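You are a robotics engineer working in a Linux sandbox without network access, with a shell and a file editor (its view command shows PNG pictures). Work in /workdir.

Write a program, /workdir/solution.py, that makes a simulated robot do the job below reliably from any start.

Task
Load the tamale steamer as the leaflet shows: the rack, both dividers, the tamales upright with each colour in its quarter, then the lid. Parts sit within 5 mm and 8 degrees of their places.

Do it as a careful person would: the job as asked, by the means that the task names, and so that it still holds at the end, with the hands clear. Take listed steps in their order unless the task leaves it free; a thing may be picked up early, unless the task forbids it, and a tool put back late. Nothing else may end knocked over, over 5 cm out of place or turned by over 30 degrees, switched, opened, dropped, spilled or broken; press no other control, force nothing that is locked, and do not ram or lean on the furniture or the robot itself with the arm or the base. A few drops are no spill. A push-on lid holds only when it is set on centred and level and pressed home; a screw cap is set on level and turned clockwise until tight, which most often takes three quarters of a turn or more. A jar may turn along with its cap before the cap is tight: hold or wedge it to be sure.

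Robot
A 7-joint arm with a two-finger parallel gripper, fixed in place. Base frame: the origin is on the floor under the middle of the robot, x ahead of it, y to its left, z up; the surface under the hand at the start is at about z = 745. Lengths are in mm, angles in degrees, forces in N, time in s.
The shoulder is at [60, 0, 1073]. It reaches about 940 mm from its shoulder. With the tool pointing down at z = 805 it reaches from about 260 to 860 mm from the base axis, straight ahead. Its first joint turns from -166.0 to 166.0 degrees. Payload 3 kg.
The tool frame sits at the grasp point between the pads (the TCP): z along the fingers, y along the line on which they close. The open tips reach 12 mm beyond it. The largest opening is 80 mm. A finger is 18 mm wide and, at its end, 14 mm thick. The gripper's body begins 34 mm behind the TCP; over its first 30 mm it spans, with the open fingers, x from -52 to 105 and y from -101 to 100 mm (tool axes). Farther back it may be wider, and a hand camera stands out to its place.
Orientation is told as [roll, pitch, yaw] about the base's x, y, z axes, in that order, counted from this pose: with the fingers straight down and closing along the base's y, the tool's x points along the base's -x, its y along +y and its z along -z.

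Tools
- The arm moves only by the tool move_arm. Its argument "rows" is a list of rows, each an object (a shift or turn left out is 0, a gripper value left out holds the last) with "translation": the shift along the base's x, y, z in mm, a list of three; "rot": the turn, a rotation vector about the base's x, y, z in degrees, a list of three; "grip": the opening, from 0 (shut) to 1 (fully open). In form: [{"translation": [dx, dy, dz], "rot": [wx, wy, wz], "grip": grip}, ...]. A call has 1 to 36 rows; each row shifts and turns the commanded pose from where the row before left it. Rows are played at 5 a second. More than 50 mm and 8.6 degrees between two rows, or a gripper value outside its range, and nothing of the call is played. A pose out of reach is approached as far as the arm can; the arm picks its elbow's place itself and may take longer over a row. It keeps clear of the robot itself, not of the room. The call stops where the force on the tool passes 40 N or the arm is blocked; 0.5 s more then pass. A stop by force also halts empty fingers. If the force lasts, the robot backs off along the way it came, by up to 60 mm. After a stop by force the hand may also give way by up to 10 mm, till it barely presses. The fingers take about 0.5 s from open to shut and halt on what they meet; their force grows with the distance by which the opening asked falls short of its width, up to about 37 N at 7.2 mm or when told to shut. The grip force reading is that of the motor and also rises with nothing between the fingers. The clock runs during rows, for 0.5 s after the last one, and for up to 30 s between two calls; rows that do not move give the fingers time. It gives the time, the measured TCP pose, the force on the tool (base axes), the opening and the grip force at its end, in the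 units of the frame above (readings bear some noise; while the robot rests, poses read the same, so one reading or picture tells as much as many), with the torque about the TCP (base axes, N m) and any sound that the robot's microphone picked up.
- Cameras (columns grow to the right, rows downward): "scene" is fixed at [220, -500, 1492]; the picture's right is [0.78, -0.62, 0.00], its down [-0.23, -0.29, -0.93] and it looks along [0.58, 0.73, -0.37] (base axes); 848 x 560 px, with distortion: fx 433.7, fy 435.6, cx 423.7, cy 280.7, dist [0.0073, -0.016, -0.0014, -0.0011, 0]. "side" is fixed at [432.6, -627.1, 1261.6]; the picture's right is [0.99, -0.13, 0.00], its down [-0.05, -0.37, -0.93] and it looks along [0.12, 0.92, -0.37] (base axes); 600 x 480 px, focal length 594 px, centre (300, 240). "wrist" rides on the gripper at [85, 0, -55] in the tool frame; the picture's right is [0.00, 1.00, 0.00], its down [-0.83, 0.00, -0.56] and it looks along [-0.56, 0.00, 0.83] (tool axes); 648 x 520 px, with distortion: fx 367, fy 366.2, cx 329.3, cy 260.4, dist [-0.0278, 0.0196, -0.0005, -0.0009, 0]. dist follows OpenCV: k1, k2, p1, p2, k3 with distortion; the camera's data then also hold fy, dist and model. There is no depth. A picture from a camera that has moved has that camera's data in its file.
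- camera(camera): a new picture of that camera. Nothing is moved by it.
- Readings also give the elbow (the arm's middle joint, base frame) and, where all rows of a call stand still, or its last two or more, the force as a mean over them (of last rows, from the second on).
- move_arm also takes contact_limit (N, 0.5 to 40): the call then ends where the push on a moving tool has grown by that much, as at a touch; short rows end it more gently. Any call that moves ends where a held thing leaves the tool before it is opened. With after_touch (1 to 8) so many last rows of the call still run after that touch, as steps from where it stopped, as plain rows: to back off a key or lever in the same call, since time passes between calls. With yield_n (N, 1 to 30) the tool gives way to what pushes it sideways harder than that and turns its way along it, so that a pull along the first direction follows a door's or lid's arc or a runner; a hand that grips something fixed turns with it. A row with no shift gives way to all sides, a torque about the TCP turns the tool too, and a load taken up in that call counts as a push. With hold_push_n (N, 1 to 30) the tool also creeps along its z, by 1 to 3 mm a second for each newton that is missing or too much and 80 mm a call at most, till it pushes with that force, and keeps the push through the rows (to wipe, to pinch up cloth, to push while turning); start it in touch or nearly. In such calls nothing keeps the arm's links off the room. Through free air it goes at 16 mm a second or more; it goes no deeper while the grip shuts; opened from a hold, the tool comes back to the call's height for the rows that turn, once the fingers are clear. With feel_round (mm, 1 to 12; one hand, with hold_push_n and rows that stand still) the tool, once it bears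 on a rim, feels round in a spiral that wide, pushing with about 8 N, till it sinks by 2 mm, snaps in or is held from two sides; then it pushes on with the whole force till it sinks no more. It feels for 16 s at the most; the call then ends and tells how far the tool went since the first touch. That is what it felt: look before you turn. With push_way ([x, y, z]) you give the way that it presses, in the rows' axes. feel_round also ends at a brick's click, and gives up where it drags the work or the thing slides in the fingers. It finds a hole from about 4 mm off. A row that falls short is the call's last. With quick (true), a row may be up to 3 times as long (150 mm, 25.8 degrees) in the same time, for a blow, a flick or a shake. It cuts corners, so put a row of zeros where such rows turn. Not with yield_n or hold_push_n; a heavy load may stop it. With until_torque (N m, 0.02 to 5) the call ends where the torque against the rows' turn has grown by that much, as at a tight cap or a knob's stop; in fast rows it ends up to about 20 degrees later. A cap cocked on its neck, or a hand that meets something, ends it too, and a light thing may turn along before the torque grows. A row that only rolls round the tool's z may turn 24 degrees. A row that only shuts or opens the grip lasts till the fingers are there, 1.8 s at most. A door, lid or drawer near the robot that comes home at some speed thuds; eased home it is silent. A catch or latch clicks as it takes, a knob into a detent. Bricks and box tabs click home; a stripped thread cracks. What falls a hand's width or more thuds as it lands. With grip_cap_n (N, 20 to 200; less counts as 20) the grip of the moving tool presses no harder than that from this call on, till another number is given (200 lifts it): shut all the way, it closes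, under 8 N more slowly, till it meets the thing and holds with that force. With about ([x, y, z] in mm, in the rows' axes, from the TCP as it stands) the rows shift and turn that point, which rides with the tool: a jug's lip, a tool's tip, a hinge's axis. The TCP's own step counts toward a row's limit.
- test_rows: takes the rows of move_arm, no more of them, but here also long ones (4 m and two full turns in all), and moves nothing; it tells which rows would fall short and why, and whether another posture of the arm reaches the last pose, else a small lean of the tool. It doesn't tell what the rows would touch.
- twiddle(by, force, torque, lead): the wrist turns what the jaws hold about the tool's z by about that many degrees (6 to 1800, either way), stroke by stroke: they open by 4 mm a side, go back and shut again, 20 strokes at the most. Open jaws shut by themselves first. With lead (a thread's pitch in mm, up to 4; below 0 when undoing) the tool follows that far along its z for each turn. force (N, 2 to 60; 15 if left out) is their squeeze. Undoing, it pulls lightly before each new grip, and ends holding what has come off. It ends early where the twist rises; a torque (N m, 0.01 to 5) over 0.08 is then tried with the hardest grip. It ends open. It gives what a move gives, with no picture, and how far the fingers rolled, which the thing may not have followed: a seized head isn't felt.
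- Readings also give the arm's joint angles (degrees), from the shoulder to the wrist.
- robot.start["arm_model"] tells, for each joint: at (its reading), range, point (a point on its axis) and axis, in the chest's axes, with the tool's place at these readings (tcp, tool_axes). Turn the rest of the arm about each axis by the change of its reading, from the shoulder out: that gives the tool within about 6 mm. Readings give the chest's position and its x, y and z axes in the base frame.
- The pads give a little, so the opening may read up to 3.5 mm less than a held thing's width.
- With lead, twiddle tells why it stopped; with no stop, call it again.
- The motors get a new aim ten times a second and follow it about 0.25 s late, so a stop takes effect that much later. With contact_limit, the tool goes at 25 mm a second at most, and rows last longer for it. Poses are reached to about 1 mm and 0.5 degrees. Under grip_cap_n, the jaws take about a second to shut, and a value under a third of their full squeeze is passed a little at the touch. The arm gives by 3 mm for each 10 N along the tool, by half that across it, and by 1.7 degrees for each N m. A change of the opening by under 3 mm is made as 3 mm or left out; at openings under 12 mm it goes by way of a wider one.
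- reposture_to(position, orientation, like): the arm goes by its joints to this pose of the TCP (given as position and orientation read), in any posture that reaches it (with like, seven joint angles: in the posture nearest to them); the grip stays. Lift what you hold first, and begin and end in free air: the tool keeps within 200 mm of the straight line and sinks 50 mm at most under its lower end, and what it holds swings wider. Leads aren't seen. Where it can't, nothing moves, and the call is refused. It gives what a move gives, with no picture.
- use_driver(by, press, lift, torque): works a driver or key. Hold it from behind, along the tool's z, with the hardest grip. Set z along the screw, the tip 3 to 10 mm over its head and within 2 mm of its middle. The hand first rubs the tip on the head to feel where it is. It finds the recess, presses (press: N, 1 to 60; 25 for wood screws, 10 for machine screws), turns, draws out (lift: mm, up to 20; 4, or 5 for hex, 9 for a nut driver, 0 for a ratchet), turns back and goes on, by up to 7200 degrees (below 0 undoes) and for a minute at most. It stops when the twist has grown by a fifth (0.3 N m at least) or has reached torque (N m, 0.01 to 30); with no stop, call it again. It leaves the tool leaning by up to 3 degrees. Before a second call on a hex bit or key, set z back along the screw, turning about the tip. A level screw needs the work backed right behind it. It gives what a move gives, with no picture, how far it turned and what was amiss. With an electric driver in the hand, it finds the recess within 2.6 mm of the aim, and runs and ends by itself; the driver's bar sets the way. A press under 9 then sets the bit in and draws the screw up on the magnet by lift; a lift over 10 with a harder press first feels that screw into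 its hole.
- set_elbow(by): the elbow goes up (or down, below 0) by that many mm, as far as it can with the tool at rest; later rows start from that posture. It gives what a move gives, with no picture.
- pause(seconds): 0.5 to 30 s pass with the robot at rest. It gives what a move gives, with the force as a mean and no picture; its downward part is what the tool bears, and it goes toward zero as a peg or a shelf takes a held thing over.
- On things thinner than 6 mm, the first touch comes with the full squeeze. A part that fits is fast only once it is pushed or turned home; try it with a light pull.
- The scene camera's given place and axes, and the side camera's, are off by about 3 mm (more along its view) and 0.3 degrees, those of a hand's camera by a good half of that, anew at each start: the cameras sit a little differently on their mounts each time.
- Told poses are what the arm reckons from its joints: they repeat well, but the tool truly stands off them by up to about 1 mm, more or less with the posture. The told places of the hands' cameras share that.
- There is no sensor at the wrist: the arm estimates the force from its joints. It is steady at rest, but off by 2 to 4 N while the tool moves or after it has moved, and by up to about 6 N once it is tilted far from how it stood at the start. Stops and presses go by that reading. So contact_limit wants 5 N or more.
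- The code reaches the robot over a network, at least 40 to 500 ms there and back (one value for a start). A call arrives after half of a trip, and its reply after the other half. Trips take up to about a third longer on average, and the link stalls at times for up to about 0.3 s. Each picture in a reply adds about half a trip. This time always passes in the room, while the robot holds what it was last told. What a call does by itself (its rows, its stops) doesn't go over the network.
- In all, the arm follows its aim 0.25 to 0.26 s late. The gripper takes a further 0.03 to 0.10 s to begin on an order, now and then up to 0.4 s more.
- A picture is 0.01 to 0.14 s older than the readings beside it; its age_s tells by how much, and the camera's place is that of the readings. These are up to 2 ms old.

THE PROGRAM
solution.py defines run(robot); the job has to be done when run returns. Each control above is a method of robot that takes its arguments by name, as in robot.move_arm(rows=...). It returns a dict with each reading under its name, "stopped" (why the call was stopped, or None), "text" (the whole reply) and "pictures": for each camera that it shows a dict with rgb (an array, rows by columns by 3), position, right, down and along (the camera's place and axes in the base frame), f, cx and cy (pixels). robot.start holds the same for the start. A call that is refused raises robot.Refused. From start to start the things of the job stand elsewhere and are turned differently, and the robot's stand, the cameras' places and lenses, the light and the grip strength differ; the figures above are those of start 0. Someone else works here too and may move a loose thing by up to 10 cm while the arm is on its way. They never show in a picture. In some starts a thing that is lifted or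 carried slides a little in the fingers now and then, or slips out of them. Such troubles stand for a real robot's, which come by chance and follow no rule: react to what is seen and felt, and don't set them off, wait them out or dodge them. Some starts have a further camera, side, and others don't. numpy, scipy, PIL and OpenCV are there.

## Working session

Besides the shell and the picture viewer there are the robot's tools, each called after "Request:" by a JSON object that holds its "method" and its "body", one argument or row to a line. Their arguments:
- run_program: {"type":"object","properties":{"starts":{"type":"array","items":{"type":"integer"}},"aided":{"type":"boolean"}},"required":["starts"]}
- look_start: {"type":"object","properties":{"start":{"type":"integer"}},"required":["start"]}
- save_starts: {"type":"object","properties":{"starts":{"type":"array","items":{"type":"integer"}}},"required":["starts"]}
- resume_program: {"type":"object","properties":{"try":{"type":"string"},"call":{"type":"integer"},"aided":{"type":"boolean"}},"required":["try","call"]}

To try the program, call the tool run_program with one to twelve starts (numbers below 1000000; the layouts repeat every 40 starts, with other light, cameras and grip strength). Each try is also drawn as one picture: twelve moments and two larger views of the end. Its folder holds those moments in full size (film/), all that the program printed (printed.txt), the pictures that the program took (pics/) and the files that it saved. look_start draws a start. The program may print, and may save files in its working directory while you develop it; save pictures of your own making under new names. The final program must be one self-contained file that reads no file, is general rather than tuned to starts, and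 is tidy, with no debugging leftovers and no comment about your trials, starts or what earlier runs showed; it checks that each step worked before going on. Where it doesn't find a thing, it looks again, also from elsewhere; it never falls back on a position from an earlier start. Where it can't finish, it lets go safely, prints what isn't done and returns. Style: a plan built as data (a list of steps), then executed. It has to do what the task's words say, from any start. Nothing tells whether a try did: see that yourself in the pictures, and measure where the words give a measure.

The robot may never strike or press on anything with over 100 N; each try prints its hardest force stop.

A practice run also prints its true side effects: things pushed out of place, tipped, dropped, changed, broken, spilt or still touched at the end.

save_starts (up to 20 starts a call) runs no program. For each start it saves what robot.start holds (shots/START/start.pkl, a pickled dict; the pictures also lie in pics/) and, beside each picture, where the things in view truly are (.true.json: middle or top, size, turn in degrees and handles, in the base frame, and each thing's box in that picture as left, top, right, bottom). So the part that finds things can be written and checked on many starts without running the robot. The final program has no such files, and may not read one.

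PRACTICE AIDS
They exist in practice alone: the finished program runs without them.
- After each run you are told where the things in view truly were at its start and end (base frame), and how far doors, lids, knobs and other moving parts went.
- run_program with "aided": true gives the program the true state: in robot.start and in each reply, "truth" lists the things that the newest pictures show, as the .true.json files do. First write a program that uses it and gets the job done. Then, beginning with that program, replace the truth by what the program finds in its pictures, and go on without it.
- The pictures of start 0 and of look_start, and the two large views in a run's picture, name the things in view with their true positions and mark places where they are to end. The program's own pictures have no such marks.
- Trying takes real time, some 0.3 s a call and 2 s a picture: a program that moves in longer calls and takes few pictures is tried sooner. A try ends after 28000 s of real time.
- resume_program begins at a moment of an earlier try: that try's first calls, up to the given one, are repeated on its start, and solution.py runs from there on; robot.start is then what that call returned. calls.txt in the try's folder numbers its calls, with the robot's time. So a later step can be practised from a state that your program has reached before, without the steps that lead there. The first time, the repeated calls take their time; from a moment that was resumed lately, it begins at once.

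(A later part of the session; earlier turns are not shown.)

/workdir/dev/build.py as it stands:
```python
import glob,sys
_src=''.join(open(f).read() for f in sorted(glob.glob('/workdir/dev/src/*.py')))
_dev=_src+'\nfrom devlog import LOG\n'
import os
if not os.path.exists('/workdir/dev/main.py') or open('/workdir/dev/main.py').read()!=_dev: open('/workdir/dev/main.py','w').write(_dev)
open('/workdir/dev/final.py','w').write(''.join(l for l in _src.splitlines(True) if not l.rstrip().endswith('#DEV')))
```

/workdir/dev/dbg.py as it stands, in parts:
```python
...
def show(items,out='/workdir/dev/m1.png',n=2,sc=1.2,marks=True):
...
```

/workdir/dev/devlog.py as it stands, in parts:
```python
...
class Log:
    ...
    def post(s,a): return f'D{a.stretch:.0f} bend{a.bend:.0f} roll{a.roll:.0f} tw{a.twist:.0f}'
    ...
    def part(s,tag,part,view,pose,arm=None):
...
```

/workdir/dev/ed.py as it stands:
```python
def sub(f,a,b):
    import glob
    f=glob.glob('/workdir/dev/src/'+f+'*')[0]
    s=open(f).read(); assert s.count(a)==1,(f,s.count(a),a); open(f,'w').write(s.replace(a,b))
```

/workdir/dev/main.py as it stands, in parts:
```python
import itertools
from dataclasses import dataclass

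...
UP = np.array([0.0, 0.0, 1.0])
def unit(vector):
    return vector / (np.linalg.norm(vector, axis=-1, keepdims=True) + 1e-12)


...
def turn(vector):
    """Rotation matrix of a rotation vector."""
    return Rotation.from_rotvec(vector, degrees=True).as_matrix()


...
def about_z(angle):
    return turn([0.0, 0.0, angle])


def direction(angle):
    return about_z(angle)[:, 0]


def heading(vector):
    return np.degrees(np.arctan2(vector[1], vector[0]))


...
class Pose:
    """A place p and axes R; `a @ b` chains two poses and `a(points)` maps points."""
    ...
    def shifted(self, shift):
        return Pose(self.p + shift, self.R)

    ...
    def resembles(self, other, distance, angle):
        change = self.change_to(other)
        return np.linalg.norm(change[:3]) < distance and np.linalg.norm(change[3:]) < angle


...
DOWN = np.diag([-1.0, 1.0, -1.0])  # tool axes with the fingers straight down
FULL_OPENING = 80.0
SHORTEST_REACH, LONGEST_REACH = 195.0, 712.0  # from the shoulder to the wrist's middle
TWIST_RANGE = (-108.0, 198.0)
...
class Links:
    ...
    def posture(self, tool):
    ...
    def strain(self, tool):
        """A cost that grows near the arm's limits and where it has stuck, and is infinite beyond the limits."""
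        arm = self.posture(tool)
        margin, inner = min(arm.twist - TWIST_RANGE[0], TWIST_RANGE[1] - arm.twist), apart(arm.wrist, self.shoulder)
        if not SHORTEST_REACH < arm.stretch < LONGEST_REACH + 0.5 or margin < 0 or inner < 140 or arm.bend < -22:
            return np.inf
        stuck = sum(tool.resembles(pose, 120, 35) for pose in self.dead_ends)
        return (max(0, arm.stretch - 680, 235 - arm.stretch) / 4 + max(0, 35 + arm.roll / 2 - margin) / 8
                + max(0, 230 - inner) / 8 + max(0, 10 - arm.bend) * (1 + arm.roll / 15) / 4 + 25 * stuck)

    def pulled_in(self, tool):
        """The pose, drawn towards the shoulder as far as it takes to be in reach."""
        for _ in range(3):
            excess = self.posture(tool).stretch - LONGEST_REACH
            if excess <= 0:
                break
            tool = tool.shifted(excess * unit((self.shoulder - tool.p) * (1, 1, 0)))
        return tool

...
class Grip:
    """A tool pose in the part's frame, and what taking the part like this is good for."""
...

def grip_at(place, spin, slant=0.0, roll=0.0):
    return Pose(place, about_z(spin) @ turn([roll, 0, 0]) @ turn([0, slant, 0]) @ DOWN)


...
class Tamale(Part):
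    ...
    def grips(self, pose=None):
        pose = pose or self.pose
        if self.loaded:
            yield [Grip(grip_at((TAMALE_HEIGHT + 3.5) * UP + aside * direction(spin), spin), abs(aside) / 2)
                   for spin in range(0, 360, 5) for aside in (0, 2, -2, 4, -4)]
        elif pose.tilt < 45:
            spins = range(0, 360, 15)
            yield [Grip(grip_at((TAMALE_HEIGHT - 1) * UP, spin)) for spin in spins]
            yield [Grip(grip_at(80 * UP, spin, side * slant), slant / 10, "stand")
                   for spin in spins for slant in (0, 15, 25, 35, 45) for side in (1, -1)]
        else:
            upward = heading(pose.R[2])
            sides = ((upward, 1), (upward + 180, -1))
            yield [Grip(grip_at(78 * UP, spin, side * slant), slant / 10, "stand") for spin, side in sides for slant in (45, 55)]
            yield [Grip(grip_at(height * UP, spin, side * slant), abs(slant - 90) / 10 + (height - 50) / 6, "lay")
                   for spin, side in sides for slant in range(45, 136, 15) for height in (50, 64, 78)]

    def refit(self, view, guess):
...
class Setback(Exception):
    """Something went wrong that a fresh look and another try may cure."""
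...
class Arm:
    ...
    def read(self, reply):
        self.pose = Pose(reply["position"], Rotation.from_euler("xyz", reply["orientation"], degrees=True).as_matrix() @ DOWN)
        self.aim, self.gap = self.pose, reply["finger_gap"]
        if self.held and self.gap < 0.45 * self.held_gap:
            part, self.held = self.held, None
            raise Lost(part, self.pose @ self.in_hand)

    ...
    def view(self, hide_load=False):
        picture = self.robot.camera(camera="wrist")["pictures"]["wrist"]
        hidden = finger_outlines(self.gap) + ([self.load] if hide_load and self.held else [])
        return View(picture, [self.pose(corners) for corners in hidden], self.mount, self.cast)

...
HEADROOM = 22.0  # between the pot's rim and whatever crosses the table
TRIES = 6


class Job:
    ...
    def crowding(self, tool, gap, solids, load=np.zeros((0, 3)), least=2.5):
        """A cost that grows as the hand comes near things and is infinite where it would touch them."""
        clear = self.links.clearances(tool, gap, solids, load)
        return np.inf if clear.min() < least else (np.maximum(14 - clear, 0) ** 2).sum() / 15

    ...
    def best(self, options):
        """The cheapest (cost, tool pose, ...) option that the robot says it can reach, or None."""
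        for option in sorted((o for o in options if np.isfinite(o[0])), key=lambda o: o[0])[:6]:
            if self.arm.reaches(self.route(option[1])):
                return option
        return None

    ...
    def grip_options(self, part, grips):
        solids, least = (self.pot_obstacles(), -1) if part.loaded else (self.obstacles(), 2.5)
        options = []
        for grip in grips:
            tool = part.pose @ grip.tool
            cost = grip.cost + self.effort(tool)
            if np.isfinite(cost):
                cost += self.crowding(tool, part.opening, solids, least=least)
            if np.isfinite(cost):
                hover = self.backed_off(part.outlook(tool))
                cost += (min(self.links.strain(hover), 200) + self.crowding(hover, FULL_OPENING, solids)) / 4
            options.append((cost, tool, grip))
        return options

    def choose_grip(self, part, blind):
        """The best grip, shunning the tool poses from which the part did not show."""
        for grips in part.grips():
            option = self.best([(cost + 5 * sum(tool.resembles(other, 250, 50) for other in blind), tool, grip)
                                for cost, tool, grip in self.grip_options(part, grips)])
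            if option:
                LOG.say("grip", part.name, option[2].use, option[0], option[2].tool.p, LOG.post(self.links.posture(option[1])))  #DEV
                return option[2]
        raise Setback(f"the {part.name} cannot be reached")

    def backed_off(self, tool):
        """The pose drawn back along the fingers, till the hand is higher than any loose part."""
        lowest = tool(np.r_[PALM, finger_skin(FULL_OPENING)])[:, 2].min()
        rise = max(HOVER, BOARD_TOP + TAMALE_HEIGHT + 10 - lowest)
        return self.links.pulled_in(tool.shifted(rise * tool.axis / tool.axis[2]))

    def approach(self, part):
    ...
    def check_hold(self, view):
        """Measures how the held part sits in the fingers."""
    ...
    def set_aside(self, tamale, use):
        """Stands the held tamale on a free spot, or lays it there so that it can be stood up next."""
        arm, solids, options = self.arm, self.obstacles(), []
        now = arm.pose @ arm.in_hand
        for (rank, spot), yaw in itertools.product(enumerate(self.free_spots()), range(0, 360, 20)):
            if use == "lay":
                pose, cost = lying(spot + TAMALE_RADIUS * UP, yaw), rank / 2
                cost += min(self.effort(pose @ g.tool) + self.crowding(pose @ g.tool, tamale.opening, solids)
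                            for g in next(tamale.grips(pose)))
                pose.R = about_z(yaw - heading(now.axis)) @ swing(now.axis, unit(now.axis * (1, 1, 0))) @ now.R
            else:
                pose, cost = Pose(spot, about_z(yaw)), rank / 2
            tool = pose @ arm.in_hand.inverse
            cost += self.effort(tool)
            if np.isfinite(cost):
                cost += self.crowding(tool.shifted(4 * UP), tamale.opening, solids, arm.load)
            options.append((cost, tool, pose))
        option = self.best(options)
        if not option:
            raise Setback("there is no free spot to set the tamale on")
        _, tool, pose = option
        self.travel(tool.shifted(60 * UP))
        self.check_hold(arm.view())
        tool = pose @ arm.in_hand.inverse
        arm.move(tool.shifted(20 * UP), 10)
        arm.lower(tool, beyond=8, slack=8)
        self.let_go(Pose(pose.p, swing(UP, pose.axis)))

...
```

View /workdir/runs/021_start18/film.png

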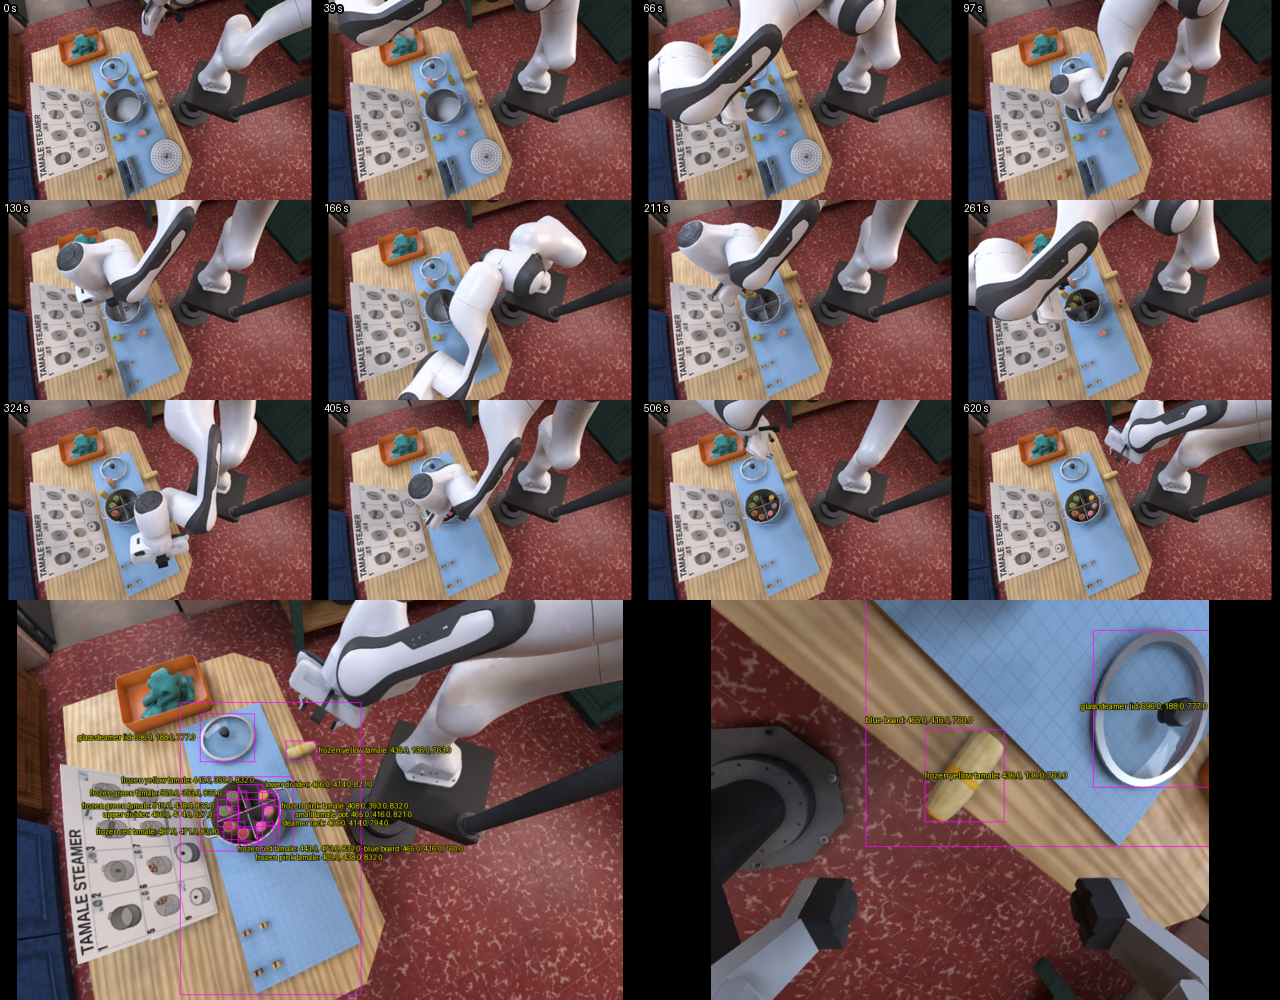

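```bash
cd /workdir; cat dev/t9.py; echo ------; head -30 dev/t7.py; echo -----; cat dev/base.py | head -60; grep -v "  mv\|world" runs/021_start3/log.txt | grep -n -B6 -A12 "SETBACK" | cut -c1-200 | head -120
```

```text
from dbg import *
A=[]
for run in sys.argv[1:]:
    P=rpics(run)
    for n,p in P.items():
        if not(p['held'] and 'tamale' in p['held']): continue
        v=rview(p); tool=Pose(*p['tool']); c=p['held'].split()[0]; sh=tamale_shape(c)
        g=Pose(*p['fits'][0]['guess']); t=min(tget(p['truth'],c),key=lambda x:np.linalg.norm(x['centre']-middle_of(g)))
        if n%2 and len(p['fits'])>1: continue
        dz=t['centre'][2]+0.3-middle_of(g)[2]; g=g.shifted(dz*UP)
        ev=lambda x:evidence(sh,[v],x,x.p[None],x.R[None],.7)[0]
        loose=fit(sh,[v],g,(5,.6,5,.6,6,0),(8,4,2,.7),tool.R); row=[]
        for gg in (g,g.shifted(4*UP),g.shifted(8*UP),tool@Pose(R=turn([0,6,0]))@tool.inverse@g):
            tight=fit(sh,[v],gg,(2,.6,0,.6,0,0),(8,4,2,.7),tool.R); row.append(ev(tight)/ev(loose))
        ch=g.change_to(loose)
        print(run[4:],n,len(p['fits']),np.round(row,2),'q',round(tamale_quality(v,c,loose),2),'loose z',(middle_of(loose)-middle_of(g))[2].round(1),'tilt',(ch[3:]@tool.R).round(1))
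------
from dbg import *
rng=np.random.default_rng(1)
for run in ('016_start4','016_start0','016_start13','016_start12','016_start6','016_start22'):
  P=rpics(run); k=max(k for k,p in P.items() if p['held']=='lid'); v=rview(P[k])
  C=[(f['name'].split()[0],Pose(*f['pose'])) for p in P.values() for f in p.get('fits',[]) if f['tag']=='check' and 'tamale' in f['name']][-8:]
  q=lambda s:np.array([agreement(cap_shape(c),[v],p.shifted(s),c) for c,p in C])
  print(run,q(0*UP),np.round([q(d*direction(rng.uniform(0,360))).mean() for d in (4,6,10,15,20,30,40,50)],2))
-----
import numpy as np, cv2, pickle
from scipy.spatial.transform import Rotation as Rot
R0=np.diag([-1.,1,-1])
CAM_P=np.array([85.,0,-55])
def Rz(a): return Rot.from_euler('z',a,degrees=True).as_matrix()
def Ry(a): return Rot.from_euler('y',a,degrees=True).as_matrix()
def Rx(a): return Rot.from_euler('x',a,degrees=True).as_matrix()
def toolR(o): return Rot.from_euler('xyz',o,degrees=True).as_matrix()@R0
class Arm:
    def __init__(s,robot):
        s.r=robot; s.last=robot.start
        s.p=np.array(robot.start['position'],float); s.R=toolR(robot.start['orientation'])
    def rows(s,p,R,step=45,rstep=8,grip=None):
        d=np.array(p,float)-s.p; w=Rot.from_matrix(R@s.R.T).as_rotvec(degrees=True)
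        n=int(max(1,np.ceil(np.linalg.norm(d)/step),np.ceil(np.linalg.norm(w)/rstep)))
        row={'translation':(d/n).tolist(),'rot':(w/n).tolist()}
        if grip is not None: row['grip']=grip
        return [dict(row) for _ in range(n)]
    def go(s,p,R=None,step=45,rstep=8,grip=None,**kw):
        R=s.R if R is None else R
        rows=s.rows(p,R,step,rstep,grip)
        for i in range(0,len(rows),36):
            s.last=s.r.move_arm(rows=rows[i:i+36],**kw)
            if s.last['stopped']: break
        s.p=np.array(s.last['position'],float); s.R=toolR(s.last['orientation'])
        return s.last
    def look(s,target,yaw,pitch,dist):
        # camera looks at target; pitch = depression angle
        R=Rz(yaw)@Ry(-(55.73-pitch))@R0
        along=R@np.array([-0.563,0,0.8264])
        c=np.array(target)-dist*along
        return s.go(c-R@CAM_P,R)
36-[110] pot [498.6 301.6 821.5] yaw -44.8 tilt 0.0 | true [-0.4  1.6  0.5] dyaw 0.2 tilt 0 moved [-0.2 -0.2  0. ] q 0.68
37-[110] check green tamale [556.5 280.4 832.5] yaw 0.0 tilt 0.0 | true [0.5 1.4 0.5] dyaw -37.0 tilt 0 inpot [56.  25.7 28.5] 44.8
38-[110] == stand the second green tamale in
39-[111] grip green tamale lay 16.62 [ 0.  0. 50.] D705 bend44 roll3 tw31
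40-[113] hover green tamale [839.1 280.1 764. ] yaw 0.0 tilt 90.0 | true [0.1 1.1 0. ] dyaw -44.0 tilt 90 moved [0.7 0.9 0. ]
41-[123] held green tamale NONE 
42:[123] SETBACK the green tamale is not seen in the fingers
43-[125] FURTHER the green tamale slipped out of the fingers
44-[130] relocated green tamale [340.4 477.9 773. ] yaw -0.1 tilt 90.0 | true [0.4 0.9 0. ] dyaw -15.1 tilt 90
45-[133] pot [498.6 301.7 821.5] yaw -44.8 tilt 0.0 | true [-0.4  1.7  0.5] dyaw 0.2 tilt 0 moved [-0.   0.1  0. ] q 0.68
46-[134] grip green tamale stand 15.60 [ 0.  0. 78.] D597 bend66 roll13 tw24
47-[136] hover green tamale [340.8 478.4 773. ] yaw 0.0 tilt 90.0 | true [0.8 1.4 0. ] dyaw -15.0 tilt 90 moved [0.5 0.5 0. ]
48-[146] held green tamale [199.7 532.9 863.4] yaw 60.5 tilt 1.1 | true [1.7 0.9 0.4] dyaw 4.5 tilt 2 slid [ 1.  -0.4  0. ] [-1.1  0.   0. ]
49-[151] grip green tamale load 1.39 [ 0.  0. 99.] D463 bend32 roll0 tw90
50-[154] hover green tamale [199.3 533.3 804. ] yaw 0.0 tilt 0.0 | true [1.3 1.3 0. ] dyaw 34.0 tilt 0 moved [-0.5  0.   0. ]
51-[161] seat -72.00 1.30 room 4.01 D498 bend38 roll1 tw14
52-[163] held green tamale [553.5 325.8 960.6] yaw -116.5 tilt 1.2 | true [-0.5  0.8  0.6] dyaw 32.5 tilt 1 slid [-2.   0.8  0.9] [0.2 0.  0. ]
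53-[163] pot [499.1 300.6 821.5] yaw -44.8 tilt 0.0 | true [0.1 0.6 0.5] dyaw 0.2 tilt 0 moved [ 0.5 -1.1  0. ] q 0.47
54-[164] seat -72.00 1.30 room 4.15 D501 bend39 roll1 tw13
--
95-[257] seat -3.00 0.00 room 3.77 D387 bend32 roll0 tw7
96-[265] pot [498.7 301.7 821.5] yaw -44.9 tilt 0.0 | true [-0.3  1.7  0.5] dyaw 0.1 tilt 0 moved [ 0.1 -0.   0. ] q 0.63
97-[265] check pink tamale [441.7 278.7 832.5] yaw 0.0 tilt 0.0 | true [-0.3  0.7  0.5] dyaw 33.0 tilt 0 inpot [-24.2 -56.5  28.5] 44.9
98-[265] == stand the first yellow tamale in
99-[266] grip yellow tamale load 1.28 [ 0.  0. 99.] D373 bend26 roll0 tw31
100-[268] hover yellow tamale [506.2 112.8 804. ] yaw 0.0 tilt 0.0 | true [0.2 0.8 0. ] dyaw -13.0 tilt 0 moved [-0.9 -0.2  0. ]
101:[274] SETBACK the yellow tamale slipped out of the fingers
102-[279] relocated yellow tamale [505.4 113.1 804. ] yaw 0.0 tilt 0.0 | true [0.4 1.1 0. ] dyaw -11.0 tilt 0
103-[282] pot [498.7 301.7 821.5] yaw -44.9 tilt 0.0 | true [-0.3  1.7  0.5] dyaw 0.1 tilt 0 moved [0. 0. 0.] q 0.62
104-[283] grip yellow tamale load 1.28 [ 0.  0. 99.] D372 bend25 roll0 tw31
105-[285] hover yellow tamale [505.  112.8 804. ] yaw 0.0 tilt 0.0 | true [-0.   0.8  0. ] dyaw -11.0 tilt 0 moved [-0.4 -0.2  0. ]
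106-[292] seat 84.00 0.00 room 5.66 D396 bend32 roll0 tw54
107-[294] held yellow tamale [476.8 245.9 960.4] yaw 38.8 tilt 1.3 | true [-0.2  0.9  0.4] dyaw -11.2 tilt 1 slid [-0.2  0.5  0. ] [ 1.1 -0.  -0. ]
108-[294] pot [498.5 301.9 821.5] yaw -44.9 tilt 0.0 | true [-0.5  1.9  0.5] dyaw 0.1 tilt 0 moved [-0.2  0.1  0. ] q 0.56
109-[295] seat 84.00 0.00 room 6.27 D401 bend33 roll1 tw55
110-[303] pot [498.8 301.7 821.5] yaw -44.9 tilt 0.0 | true [-0.2  1.7  0.5] dyaw 0.1 tilt 0 moved [ 0.1 -0.   0. ] q 0.60
111-[303] check yellow tamale [475.2 245.6 832.5] yaw 0.0 tilt 0.0 | true [0.2 0.6 0.5] dyaw -45.0 tilt 0 inpot [ 22.8 -56.4  28.5] 44.9
112-[303] == stand the second yellow tamale in
113-[304] grip yellow tamale load 1.28 [ 0.  0. 99.] D596 bend46 roll0 tw7
--
135-[345] check yellow tamale [474.7 245.7 832.5] yaw 0.0 tilt 0.0 | true [-0.3  0.7  0.5] dyaw -45.0 tilt 0 inpot [ 22.6 -56.4  28.5] 44.9
136-[348] pot [498.6 301.8 821.5] yaw -44.8 tilt 0.0 | true [-0.4  1.8  0.5] dyaw 0.2 tilt 0 moved [0.1 0.2 0. ] q 0.60
137-[348] check yellow tamale [522.2 247.5 832.5] yaw 0.0 tilt 0.0 | true [1.2 2.5 0.5] dyaw 33.0 tilt 0 inpot [ 55.  -21.9  28.5] 44.8
138-[348] == put the lid on
139-[349] grip lid load 1.77 [ 0.  0. 43.] D616 bend45 roll1 tw26
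140-[351] hover lid [749.2  72.6 777.5] yaw 0.0 tilt 0.0 | true [1.2 1.6 0.5] dyaw 44.0 tilt 0 moved [-0.9  1.9  2.2]
141:[357] SETBACK the fingers missed the lid
142-[362] relocated lid [737.7 140.3 775.6] yaw -0.0 tilt 0.8 | true [-0.3  1.3 -1.4] dyaw 43.0 tilt 0
143-[366] pot [498.6 301.6 821.5] yaw -44.9 tilt 0.0 | true [-0.4  1.6  0.5] dyaw 0.1 tilt 0 moved [ 0.  -0.2  0. ] q 0.59
144-[367] grip lid load 1.77 [ 0.  0. 43.] D609 bend42 roll1 tw19
145-[369] hover lid [739.1 140.9 777.5] yaw 0.0 tilt 0.0 | true [1.1 1.9 0.5] dyaw 43.0 tilt 0 moved [1.5 0.2 1.9]
146-[378] held lid [498.5 303.6 937.4] yaw -14.7 tilt 0.2 | true [0.5 1.6 2.4] dyaw 43.3 tilt 0 slid [-0.1  1.6 -2. ] [ 0.  0. -0.]
147-[386] check lid [498.  300.9 905.2] yaw -14.9 tilt 0.3 | true [0.  0.9 0.2] dyaw 43.1 tilt 0 inpot [  0.1  -0.8 127.7] 30.0
148-[386] end real 1425.33 cpu 74.97
```

```bash
cd /workdir; cat dev/src/30_parts.py; cat dev/devlog.py
```

```text
# ---------------------------------------------------------------- the parts

BOARD_HALF, BOARD_THICK = (430.0, 150.0), 9.0
TABLE_TOP = 745.0
BOARD_TOP = TABLE_TOP + BOARD_THICK
POT_INSIDE, POT_OUTSIDE, POT_HEIGHT, POT_FLOOR = 89.0, 93.2, 135.0, 4.0
RACK_RADIUS, RACK_DECK, RACK_HEIGHT, POST_WIDTH = 84.5, 24.5, 72.0, 22.0
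DIVIDER_HALF, DIVIDER_HEIGHT = 83.0, 90.0
TAMALE_HEIGHT, TAMALE_RADIUS = 100.0, 19.0
COLOURS = ("green", "red", "pink", "yellow")
TAMALE_PROFILE = ((0, 16.4), (8, 18.1), (22, 19.0), (62, 19.0), (78, 17.8), (98, 14.4))
LID_RADIUS, LID_HEIGHT, KNOB_RADIUS = 94.9, 47.0, 16.0
LEAFLET_HALF, LEAFLET_DEPTH, LEAFLET_HEIGHT = 210.0, 153.0, 265.0
DECK = POT_FLOOR + RACK_DECK
HOLES = np.concatenate([circle(radius, RACK_DECK, count, 45 + 180 / count)
                        for radius, count in ((28.55, 12), (43.7, 20), (58.87, 28), (73.95, 36))])


def lattice(xs, ys, zs):
    return np.array(list(itertools.product(xs, ys, zs)), float)


def board_shape(eye):
    a, b = BOARD_HALF
    inside = lattice(np.linspace(15 - a, a - 15, 24), np.linspace(15 - b, b - 15, 8), [0])
    around = polyline([(-a - 20, -b - 20, 0), (a + 20, -b - 20, 0), (a + 20, b + 20, 0),
                       (-a - 20, b + 20, 0), (-a - 20, -b - 20, 0)], 35).points
    return [Patch("blue", inside), Patch("blue", around, -1)]


def board_outline(eye):
    a, b = BOARD_HALF
    return board_shape(eye) + [polyline([(-a, -b, 0), (a, -b, 0), (a, b, 0), (-a, b, 0), (-a, -b, 0)], 15)]


def rim_shape(eye):
    return [arc(POT_OUTSIDE, POT_HEIGHT + 0.5, 72), arc(POT_INSIDE, POT_HEIGHT, 72)]


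def pot_shape(eye):
    """The handles lie on the pot's y axis."""
    features = rim_shape(eye)
    for side, tube in itertools.product((1, -1), (3.8, -3.8)):
        features += [polyline([(x, side * (121 + tube), 112) for x in (-18, 18)], 5)]
        features += [polyline([(s * (29.5 + tube), side * 98, 112), (s * (27 + tube), side * 112, 112)], 3)
                     for s in (1, -1)]
    return features


def rack_shape(eye):
    return [arc(RACK_RADIUS, RACK_DECK, 72), Patch("grey", circle(78, RACK_DECK, 24)),
            Patch("grey", circle(45, RACK_DECK, 12)), Patch("grey", circle(95, RACK_DECK, 24), -0.5)]


def divider_shape(eye):
    """The plate lies in its x-z plane."""
    a, top = DIVIDER_HALF, DIVIDER_HEIGHT
    return [polyline([(s * 10, y, top), (s * a, y, top)], 6) for s in (1, -1) for y in (1, -1)] + [
        polyline([(s * a, 0, 5), (s * a, 0, top)], 5) for s in (1, -1)] + [
        polyline([(s * near, np.sign(eye[1]), 0), (s * far, np.sign(eye[1]), 0)], 5)
        for s in (1, -1) for near, far in ((14, 40), (64, a)) if abs(eye[1]) > 15]


def lid_shape(eye):
    return [arc(LID_RADIUS, 7, 60), arc(83.8, 7.5, 60), arc(KNOB_RADIUS, LID_HEIGHT - 4, 20),
            Patch("dark", circle(9, LID_HEIGHT, 10))]


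def leaflet_shape(eye):
    """The page leans back from its lower edge, which is the x axis."""
    a, back = LEAFLET_HALF, np.array([0, LEAFLET_DEPTH, LEAFLET_HEIGHT])
    left, right = np.array([-a, 0, 0]), np.array([a, 0, 0])
    page = np.array([x * right + t * back for x in np.linspace(-0.95, 0.95, 10) for t in (0.04, 0.3, 0.6, 0.9)])
    return [polyline([left + back, left, right, right + back, left + back], 12), Patch("grey", page),
            Patch("grey", lattice(np.linspace(-a, a, 20), [-14], [0]), -1)]


def tamale_shape(colour):
    def shape(eye):
        facing, aside = heading(eye), np.hypot(*eye[:2])
        husk = np.concatenate([circle(np.interp(height, *zip(*TAMALE_PROFILE)), height, 4, facing, 90)
                               for height in (88, 76, 34, 14)])
        if aside < 0.2 * eye[2]:
            features = [arc(19, 62, 24), Patch("husk", husk[:8], 0.5)]
        else:
            features = flanks(TAMALE_PROFILE, eye, 6) + [arc(16.4, 0, 8, facing, 140)]
            features += [arc(18.5, height, 10, facing, 130) for height in (45.6, 54)]
            features += [Patch(colour, circle(18.5, 49.8, 10, facing, 120)), Patch("husk", husk, 0.5), Patch(colour, husk, -1)]
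        if eye[2] > TAMALE_HEIGHT + 0.15 * aside:
            return features + cap_shape(colour)(eye)
        return features + [arc(14.4, 98, 8, facing, 140)]
    return shape


def cap_shape(colour):
    def shape(eye):
        facing = heading(eye)
        return [arc(12, TAMALE_HEIGHT - 2.5, 12, facing, 180), arc(12, TAMALE_HEIGHT, 12, facing + 180, 180),
                Patch(colour, circle(9, TAMALE_HEIGHT, 12)), Patch(colour, circle(16, TAMALE_HEIGHT - 2, 12), -1)]
    return shape


import numpy as np, pickle, json, time
np.set_printoptions(precision=1,suppress=True,linewidth=200)
class Log:
    def __init__(s): s.f=None; s.n=0; s.truth=None; s.pics=[]; s.job=None; s.t0=time.time(); s.seen={}
    def say(s,*a):
        if s.f is None: s.f=open('log.txt','a')
        s.f.write(f'[{s.n}] '+' '.join(f'{x:.2f}' if isinstance(x,(float,np.floating)) else str(x) for x in a)+'\n'); s.f.flush()
    def move(s,arm,r,goal,opt):
        import main as M
        R=M.Rotation.from_euler('xyz',r['orientation'],degrees=True).as_matrix()@M.DOWN
        s.say('  mv',np.array(r['position']),'err',np.array(r['position'])-goal.p,float(np.linalg.norm(M.turn_of(R@goal.R.T))),'F',np.array(r['force']),'gap',r['finger_gap'],'q',np.round(r['joint angles']).astype(int),s.post(arm.links.posture(M.Pose(r['position'],R))),opt or '',('STOP '+r['stopped'][:110]) if r['stopped'] else '', ('SOUND '+str(r.get('sound')) if 'sound' in r else ''), *[k for k in r if k not in KNOWN])
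    def post(s,a): return f'D{a.stretch:.0f} bend{a.bend:.0f} roll{a.roll:.0f} tw{a.twist:.0f}'
    def true(s,name,p):
        c=[t for t in (s.truth or []) if all(w in t['name'] for w in name.split())]
        return min(c,key=lambda t:np.linalg.norm(np.array(t['centre'])-p)) if c else None
    def cmp(s,name,pose):
        if pose is None: return 'NONE'
        h={'rack':36,'divider':45,'tamale':50,'lid':23.5,'pot':67.5}[name.split()[-1]]; c=pose((0,0,h)); t=s.true(name,c)
        out=f'{c} yaw {pose.yaw:.1f} tilt {pose.tilt:.1f}'
        if t: out+=f" | true {c-t['centre']} dyaw {(pose.yaw-t['yaw']+45)%90-45:.1f} tilt {t['tilt']}"
        return out
    def keep(s,**k):
        if s.pics: s.pics[-1].setdefault('fits',[]).append(k); pickle.dump(s.pics,open('pics.pkl','wb'))
    def part(s,tag,part,view,pose,arm=None):
        import main as M
        x=''
        if pose is not None:
            if arm is not None:
                a=arm.pose.inverse@pose; x=f'slid {a((0,0,50))-arm.in_hand((0,0,50))} {M.turn_of(a.R@arm.in_hand.R.T)}'
            elif tag in('check','slot'): r=s.job.pot.inverse@pose; x=f'inpot {r.p} {M.wrap(r.yaw,90):.1f}'
            elif part.pose: x=f'moved {pose.p-part.pose.p}'
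        s.say(tag,part.name,s.cmp(part.name,pose),x)
        g=(arm.pose@arm.in_hand) if arm else part.pose
        s.keep(tag=tag,name=part.name,pose=None if pose is None else (pose.p,pose.R),guess=None if g is None else (g.p,g.R))
    def pot(s,job,view,pose):
        import main as M
        s.say('pot',s.cmp('pot',pose),'' if pose is None else f'moved {pose.p-job.pot.p} q {M.agreement(M.pot_shape,[view],pose):.2f}')
        s.keep(tag='pot',name='pot',pose=None if pose is None else (pose.p,pose.R),guess=(job.pot.p,job.pot.R))
    def world(s,job):
        s.truth=[t for L in s.seen.values() for t in L]
        s.say('world pot',s.cmp('pot',job.pot),'leaflet',job.leaflet and job.board.inverse(job.leaflet.p))
        for p in job.parts:
            if not p.loaded: s.say('world',p.name,s.cmp(p.name,p.pose))
KNOWN={"joints allow a turn about the tool's z of",'mean force','stopped','text','time_s','position','orientation','force','torque','finger_gap','gripper_force','joint angles','elbow','chest position','chest axes','pictures','truth'}
LOG=Log()
class Rec:
    def __init__(s,robot): s.r=robot; s.start=robot.start; s.Refused=robot.Refused
    def __getattr__(s,k):
        f=getattr(s.r,k)
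        def g(**kw):
            r=f(**kw); LOG.n+=1
            if k=='camera':
                LOG.truth=r.get('truth'); LOG.seen[LOG.n]=LOG.truth or []; a=LOG.job.arm
                LOG.pics.append(dict(n=LOG.n,cam=kw['camera'],truth=LOG.truth,gap=a.gap,tool=(a.pose.p,a.pose.R),mount=(a.mount.p,a.mount.R),cast=a.cast,held=a.held and a.held.name,in_hand=a.held and (a.in_hand.p,a.in_hand.R)))
            if k=='test_rows' and 'fall short' in r['text']: LOG.say('  test',r['text'][:200])
            return r
        return g
```

```bash
cd /workdir; sed -n '/^\[111\]/,/^\[130\]/p' runs/021_start3/log.txt | cut -c1-220; cd dev; cat dbg.py; python3 -c "
from dbg import *
show([('021_start3',113),('021_start3',123)])"
```

```text
[111] grip green tamale lay 16.62 [ 0.  0. 50.] D705 bend44 roll3 tw31
[112]   mv [817.2 258.  878. ] err [0.2 0.4 0.1] 0.32 F [-0.4 -0.3  2. ] gap 79.90 q [  9  53  12  71  -4  44 -26] D668 bend44 roll4 tw32   
[113] hover green tamale [839.1 280.1 764. ] yaw 0.0 tilt 90.0 | true [0.1 1.1 0. ] dyaw -44.0 tilt 90 moved [0.7 0.9 0. ]
[114]   mv [817.3 257.9 878.2] err [ 0.1 -0.1  0.2] 0.00 F [-0.4 -0.3  2. ] gap 52.10 q [  9  53  12  71  -4  44 -26] D668 bend44 roll4 tw32 {'grip': 52}  
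[115]   mv [839.  279.3 877.7] err [-0.3 -0.7 -0.5] 0.42 F [-0.4 -0.4  1.2] gap 52.10 q [ 12  60  12  58  -4  49 -25] D694 bend49 roll3 tw31   
[116]   mv [839.2 279.8 798.8] err [-0.1 -0.2 -0.2] 0.26 F [-0.2 -1.   1.1] gap 52.10 q [ 12  69  12  53  -5  45 -27] D700 bend45 roll4 tw32   
[117]   mv [839.  279.6 764.1] err [-0.1 -0.5  0.1] 0.26 F [-1.2 -1.2  0.8] gap 52.10 q [ 13  74  11  49  -5  44 -27] D706 bend44 roll3 tw32 {'contact_limit': 7.0}  
[118]   mv [838.9 279.5 763.7] err [-0.1 -0.1 -0.4] 0.00 F [-0.7 -1.4  0.9] gap 36.70 q [ 13  74  11  49  -5  44 -27] D706 bend44 roll4 tw32 {'grip': 0}  
[119]   mv [839.8 279.7 794. ] err [0.8 0.3 0.3] 0.00 F [-0.7 -0.9 -1.2] gap 36.70 q [ 12  70  12  52  -5  45 -27] D702 bend45 roll4 tw32   
[121]   mv [289.9 497.4 930.8] err [ 90.1 -35.9  97.8] 10.63 F [-0.3 -1.5 -0.2] gap 36.50 q [ 19  12  45 134   4  29 -51] D434 bend30 roll13 tw61   
[122]   mv [200.5 532.9 833.4] err [ 0.7 -0.4  0.4] 0.45 F [0.7 0.2 0.3] gap 36.50 q [ 36  27  35 133 -12  16 -42] D440 bend18 roll22 tw73   
[123] held green tamale NONE 
[123] SETBACK the green tamale is not seen in the fingers
[124]   mv [200.2 532.1 873.7] err [-0.3 -0.8  0.3] 0.10 F [ 0.  0. -1.] gap 36.50 q [ 31  22  41 134  -7  20 -44] D434 bend22 roll18 tw67   
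[125]   mv [365.9 467.3 930.7] err [-473.2  187.2  121.7] 55.72 F [-0.8  0.   1.1] gap 0.00 q [ 15  13  40 131   2  31 -48] D446 bend31 roll11 tw58  STOP stopped in row 17: the held thing left the tool; the commanded pos
[125] FURTHER the green tamale slipped out of the fingers
[126]   mv [365.4 467.6 971.1] err [-0.5  0.3  0.4] 0.00 F [-0.9  0.3  1.1] gap 0.00 q [ 13   8  42 130   7  36 -50] D452 bend37 roll10 tw56   
[128]   mv [ 390.4  437.6 1051. ] err [-0.2  0.2 -0.7] 0.27 F [-0.8  0.8 -1.4] gap 0.00 q [ 26  25  32  90  -9 101   8] D614 bend80 roll0 tw0   
[129]   mv [ 390.5  437.7 1051.2] err [0.1 0.1 0.2] 0.00 F [-0.8  0.9 -1.5] gap 79.90 q [ 26  25  32  90  -9 101   8] D614 bend80 roll0 tw0 {'grip': 80.0}  
[130] relocated green tamale [340.4 477.9 773. ] yaw -0.1 tilt 90.0 | true [0.4 0.9 0. ] dyaw -15.1 tilt 90
import sys,json,glob,pickle,numpy as np,cv2
sys.path.insert(0,'/workdir/dev')
exec(open('/workdir/dev/build.py').read())
from main import *
from cam import stack,grid
def pic(f):
    f=f.replace('.png','').replace('.json','')
    d=json.load(open(f+'.json')); d['rgb']=cv2.imread(f+'.png')[:,:,::-1].copy(); return d
def save(f,rgb): cv2.imwrite(f,np.ascontiguousarray(np.clip(rgb,0,255).astype(np.uint8)[:,:,::-1]))
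def warp(v,o,ex,ey,xr,yr,res):
    X,Y=np.meshgrid(np.arange(*xr,res),np.arange(*yr,res))
    uv=v.project(np.array(o)+X[...,None]*np.array(ex)+Y[...,None]*np.array(ey)).astype(np.float32)
    return cv2.remap(v.rgb,uv[...,0],uv[...,1],cv2.INTER_CUBIC)
def draw(v,items,sc=2,crop=False,gain=1.0):
    im=cv2.resize(np.clip(v.rgb*gain,0,255).astype(np.uint8),None,fx=sc,fy=sc,interpolation=cv2.INTER_CUBIC); U=[]
    for shape,pose in items:
        for f in shape(pose.inverse(v.camera.p)):
            uv=(v.project(pose(f.points))+.5)*sc-.5; U.append(uv)
            c=(0,255,0) if isinstance(f,Lines) else (255,0,255) if f.weight>0 else (0,255,255)
            for u in uv: cv2.circle(im,(int(round(u[0]*8)),int(round(u[1]*8))),8,c,-1,cv2.LINE_AA,3)
    if crop and U:
        U=np.concatenate(U); a=np.maximum(U.min(0)-25,0).astype(int); b=(U.max(0)+25).astype(int); im=im[a[1]:b[1],a[0]:b[0]]
    return im
def mosaic(ims,n): return stack([stack(ims[i:i+n]) for i in range(0,len(ims),n)],0)
def dataset(run):
    L=json.load(open(run+'/log.json')); F=[f for f in sorted(glob.glob(run+'/pics/*.png')) if '/000_' not in f]
    assert len(L)==len(F),(len(L),len(F))
    for l,f in zip(L,F): l['file']=f
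    return L
_cz=np.array([-0.563,0,0.8264]); CAMT=Pose([85,0,-55],np.c_[[0,1,0],np.cross(_cz,[0,1,0]),_cz])
def wview(f,gap=80,mount=Pose()):
    p=pic(f)
    if 'wrist' not in f: return View(p)
    v=View(p); tool=v.told@CAMT.inverse
    v=View(p,[tool(b) for b in finger_outlines(gap)],mount); v.tool=tool; return v
def tpose(t):
    return Pose(np.array(t['centre'])-UP*t['size'][2]/2,about_z(t['yaw']))
def tget(L,n):
    return [t for t in L if n in t['name']]
np.set_printoptions(precision=2,suppress=True,linewidth=200)
def mount(s):
    M=pickle.load(open('/workdir/dev/mounts.pkl','rb')); return Pose(*M[s])
def rpics(run):
    run=run if run.startswith('/') else '/workdir/runs/'+run
    P=pickle.load(open(run+'/pics.pkl','rb')); F=[f for f in sorted(glob.glob(run+'/pics/*.png')) if '/000_' not in f]
    for p,f in zip(P,F): p['file']=f
    return {p['n']:p for p in P[:len(F)]}
def rview(p):
    v=wview(p['file'],p['gap'],Pose(*p['mount'])); v.cast=p.get('cast',(0,0)); return v
def shape_of(name):
    w=name.split()
    return {'rack':rack_shape,'pot':pot_shape,'lid':lid_shape,'divider':divider_shape}.get(w[-1]) or tamale_shape(w[0])
def show(items,out='/workdir/dev/m1.png',n=2,sc=1.2,marks=True):
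    ims=[]
    for run,k in items:
        p=rpics(run)[k]; v=rview(p)
        it=[(shape_of(f['name']),Pose(*(f['pose'] or f['guess']))) for f in p.get('fits',[]) if (f['pose'] or f['guess'])] if marks else []
        im=draw(v,it,sc); cv2.putText(im,f'{run} {k}',(5,18),0,0.55,(255,255,0),2); ims.append(im)
    while len(ims)%n: ims.append(ims[0]*0)
    save(out,mosaic(ims,n))
```

View /workdir/dev/m1.png

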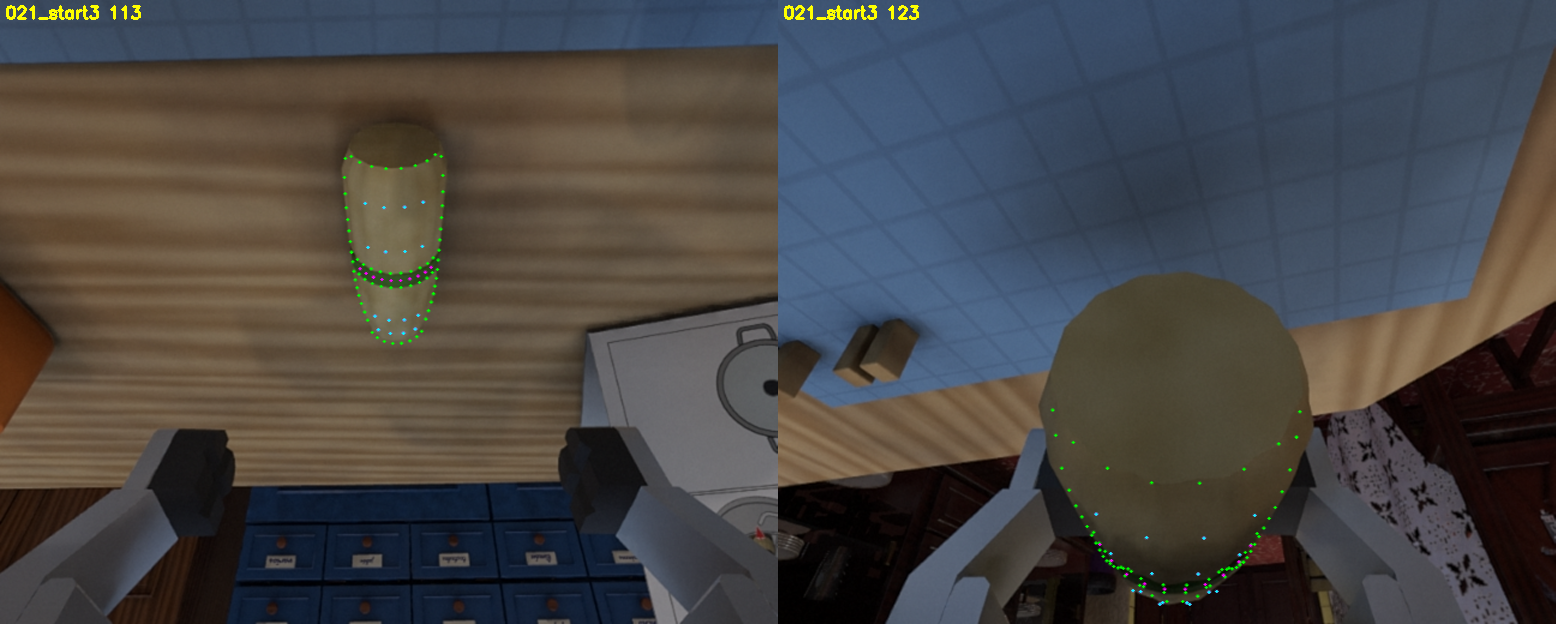

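```bash
cd /workdir/dev; cp -r src src_ctx5; cat > /tmp/e.py <<'E'
import sys,re,glob; sys.path.insert(0,'/workdir/dev')
from ed import sub
sub('40',"SHORTEST_REACH, LONGEST_REACH = 195.0, 712.0","SHORTEST_REACH, LONGEST_REACH = 200.0, 712.0")
sub('40',"if not SHORTEST_REACH < arm.stretch < LONGEST_REACH + 0.5 or","if not SHORTEST_REACH - 5 < arm.stretch < LONGEST_REACH + 0.5 or")
sub('40','''        """The pose, drawn towards the shoulder as far as it takes to be in reach."""
        for _ in range(3):
            excess = self.posture(tool).stretch - LONGEST_REACH
            if excess <= 0:
                break
            tool = tool.shifted(excess * unit((self.shoulder - tool.p) * (1, 1, 0)))
''','''        """The pose, shifted to or from the shoulder as far as it takes to be in reach."""
        for _ in range(3):
            arm = self.posture(tool)
            excess = arm.stretch - np.clip(arm.stretch, SHORTEST_REACH, LONGEST_REACH)
            if not excess:
                break
            tool = tool.shifted(excess * unit((self.shoulder - arm.wrist) * (1, 1, 0)))
''')
for f in glob.glob('/workdir/dev/src/*'):
    s=open(f).read(); open(f,'w').write(s.replace('pulled_in','in_reach'))
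sub('45','''def grip_at(place, spin, slant=0.0, roll=0.0):
    return Pose(place, about_z(spin) @ turn([roll, 0, 0]) @ turn([0, slant, 0]) @ DOWN)
''','''def grip_at(place, spin, slant=0.0, roll=0.0):
    return Pose(place, about_z(spin) @ turn([roll, 0, 0]) @ turn([0, slant, 0]) @ DOWN)
''')
sub('45','''            yield [Grip(grip_at(80 * UP, spin, side * slant), slant / 10, "stand")
                   for spin in spins for slant in (0, 15, 25, 35, 45) for side in (1, -1)]
        else:
            upward = heading(pose.R[2])
            sides = ((upward, 1), (upward + 180, -1))
            yield [Grip(grip_at(78 * UP, spin, side * slant), slant / 10, "stand") for spin, side in sides for slant in (45, 55)]
            yield [Grip(grip_at(height * UP, spin, side * slant), abs(slant - 90) / 10 + (height - 50) / 6, "lay")
                   for spin, side in sides for slant in range(45, 136, 15) for height in (50, 64, 78)]
''','''            yield [Grip(grip_at(80 * UP, spin, side * slant), 20 + slant / 10, "stand")
                   for spin in spins for slant in (0, 15, 25, 35, 45) for side in (1, -1)]
        else:
            def grip(height, slant, side, roll):
                spin = heading(pose.R[2]) + roll
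                return grip_at(height * UP + 0.45 * abs(roll) * direction(spin), spin + 90 - 90 * side, side * slant)

            yield [Grip(grip(78, slant, side, 0), slant / 10, "stand") for side in (1, -1) for slant in (45, 55)]
            yield [Grip(grip(height, slant, side, roll), 10 + abs(slant - 90) / 10 + (height - 50) / 6 + abs(roll) / 2, "lay")
                   for side in (1, -1) for slant in range(45, 136, 15) for height in (50, 64, 78) for roll in (0, 9, -9, 18, -18)]
''')
sub('60','''                cost += (min(self.links.strain(hover), 200) + self.crowding(hover, FULL_OPENING, solids)) / 4
''','''                cost += (self.links.strain(hover) + self.crowding(hover, FULL_OPENING, solids)) / 4
''')
sub('60','''        """The best grip, shunning the tool poses from which the part did not show."""
        for grips in part.grips():
            option = self.best([(cost + 5 * sum(tool.resembles(other, 250, 50) for other in blind), tool, grip)
                                for cost, tool, grip in self.grip_options(part, grips)])
            if option:
                LOG.say("grip", part.name, option[2].use, option[0], option[2].tool.p, LOG.post(self.links.posture(option[1])))  #DEV
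                return option[2]
        raise Setback(f"the {part.name} cannot be reached")
''','''        """The best grip, shunning the tool poses from which the part did not show.

        The less usual grips are weighed only if none of the usual ones is easy."""
        options = []
        for grips in part.grips():
            options += [(cost + 5 * sum(tool.resembles(other, 250, 50) for other in blind), tool, grip)
                        for cost, tool, grip in self.grip_options(part, grips)]
            option = self.best(options)
            if option and option[0] < EASY:
                break
        if not option:
            raise Setback(f"the {part.name} cannot be reached")
        LOG.say("grip", part.name, option[2].use, option[0], option[2].tool.p, LOG.post(self.links.posture(option[1])))  #DEV
        return option[2]
''')
sub('60','TRIES = 6\n','EASY = 20.0  # a grip that costs less needs no better one\nTRIES = 6\n')
sub('60','''        self.check_hold(arm.view())
        tool = pose @ arm.in_hand.inverse
''','''        with contextlib.suppress(Setback):  # from its foot, a tamale shows too little to be measured
            self.check_hold(arm.view())
        tool = pose @ arm.in_hand.inverse
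''')
sub('10','import itertools\n','import contextlib\nimport itertools\n')
E
python3 /tmp/e.py; python3 build.py; ls ../shots | head -50 | tr '\n' ' '; ls ../shots/35 ../shots/35/pics; cat ../shots/35/pics/000_scene.true.json | head -c 1500; grep -n "def lying" -A12 src/35_find.py;  grep -n "def ground" -A14 src/35_find.py
```

```text
0 1 10 11 12 13 14 15 16 17 18 19 2 20 21 22 23 24 25 26 27 28 29 3 30 31 32 33 34 35 36 37 38 39 4 5 6 7 8 9 ../shots/35:
pics
start.pkl

../shots/35/pics:
000_scene.json
000_scene.png
000_scene.true.json
000_side.json
000_side.png
000_side.true.json
000_wrist.json
000_wrist.png
000_wrist.true.json
{"time_s": 0.0, "things": [{"name": "small tamale pot", "centre": [477.0, 349.0, 821.0], "size": [182.0, 253.0, 135.0], "yaw": 128.0, "tilt": 0, "foot_top_z": [754.0, 889.0], "box": [287, 239, 395, 351]}, {"name": "steamer rack", "centre": [156.0, 612.0, 786.0], "size": [169.0, 169.0, 72.0], "yaw": -31.0, "tilt": 5, "foot_top_z": [742.0, 829.0], "box": [496, 345, 581, 435]}, {"name": "lower divider", "centre": [315.0, 661.0, 799.0], "size": [166.0, 2.0, 90.0], "yaw": -45.0, "tilt": 0, "foot_top_z": [754.0, 844.0], "box": [431, 412, 521, 465]}, {"name": "upper divider", "centre": [350.0, 696.0, 799.0], "size": [166.0, 2.0, 90.0], "yaw": -45.0, "tilt": 0, "foot_top_z": [754.0, 844.0], "box": [417, 439, 509, 496]}, {"name": "frozen green tamale", "centre": [402.0, 534.0, 804.0], "size": [38.0, 38.0, 100.0], "yaw": -74.0, "tilt": 0, "foot_top_z": [754.0, 854.0], "box": [397, 368, 418, 395]}, {"name": "frozen green tamale", "centre": [564.0, 116.0, 804.0], "size": [38.0, 38.0, 100.0], "yaw": 140.0, "tilt": 0, "foot_top_z": [754.0, 854.0], "box": [280, 204, 307, 239]}, {"name": "frozen red tamale", "centre": [286.0, 454.0, 804.0], "size": [38.0, 38.0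, 100.0], "yaw": 79.0, "tilt": 0, "foot_top_z": [754.0, 854.0], "box": [442, 311, 463, 340]}, {"name": "frozen red tamale", "centre": [471.0, 564.0, 804.0], "size": [38.0, 38.0, 100.0], "yaw": -23.0, "tilt": 0, "foot_top_z": [754.0, 854.0], "box": [362, 395, 387, 421]}, {"name": "frozen pink tamale", "centre": [581.0, 216.0, 804.0], "si167:def lying(middle, yaw):
168-    """A tamale on its side, its cap towards yaw."""
169-    return Pose(middle - TAMALE_HEIGHT / 2 * direction(yaw), swing(UP, direction(yaw)))
170-
171-
172-def middle_of(tamale):
173-    return tamale(TAMALE_HEIGHT / 2 * UP)
174-
175-
176-def tamale_quality(view, colour, pose):
177-    """About 1 where a tamale shows well at this pose, and under 0.4 where none is."""
178-    shape = tamale_shape(colour)
179-    return min(1.5 * agreement(shape, [view], pose), *(agreement(shape, [view], pose, k) for k in (colour, "husk")))
83:def ground(board, point):
84-    """Height of the board or of the table under a point."""
85-    return BOARD_TOP if np.all(np.abs(board.inverse(point)[:2]) < BOARD_HALF) else TABLE_TOP
86-
87-
88:def grounded(view, board, pose, anchor, lift=0.0):
89-    """The pose slid along the line of sight to an anchor point, onto the board, the table, or each near their border."""
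90-    ray = anchor - view.camera.p
91-    levels = {ground(board, anchor + shift) for shift in circle(14, 0, 8)}
92-    return [pose.shifted(ray * (level + lift - pose.p[2]) / ray[2]) for level in levels]
93-
94-
95-def best_fit(shape, views, guesses, spread, least, **keywords):
96-    """The best of the refined guesses, or None if even that agrees too little with the pictures."""
97-    poses = [fit(shape, views, guess, spread, **keywords) for guess in guesses]
98-    best = max(poses, key=lambda pose: evidence(shape, views, pose, pose.p[None], pose.R[None], 0.7)[0])
99-    return best if max(agreement(shape, [view], best) for view in views) > least else None
100-
101-
102-def find_pot(views, near, reach):
```

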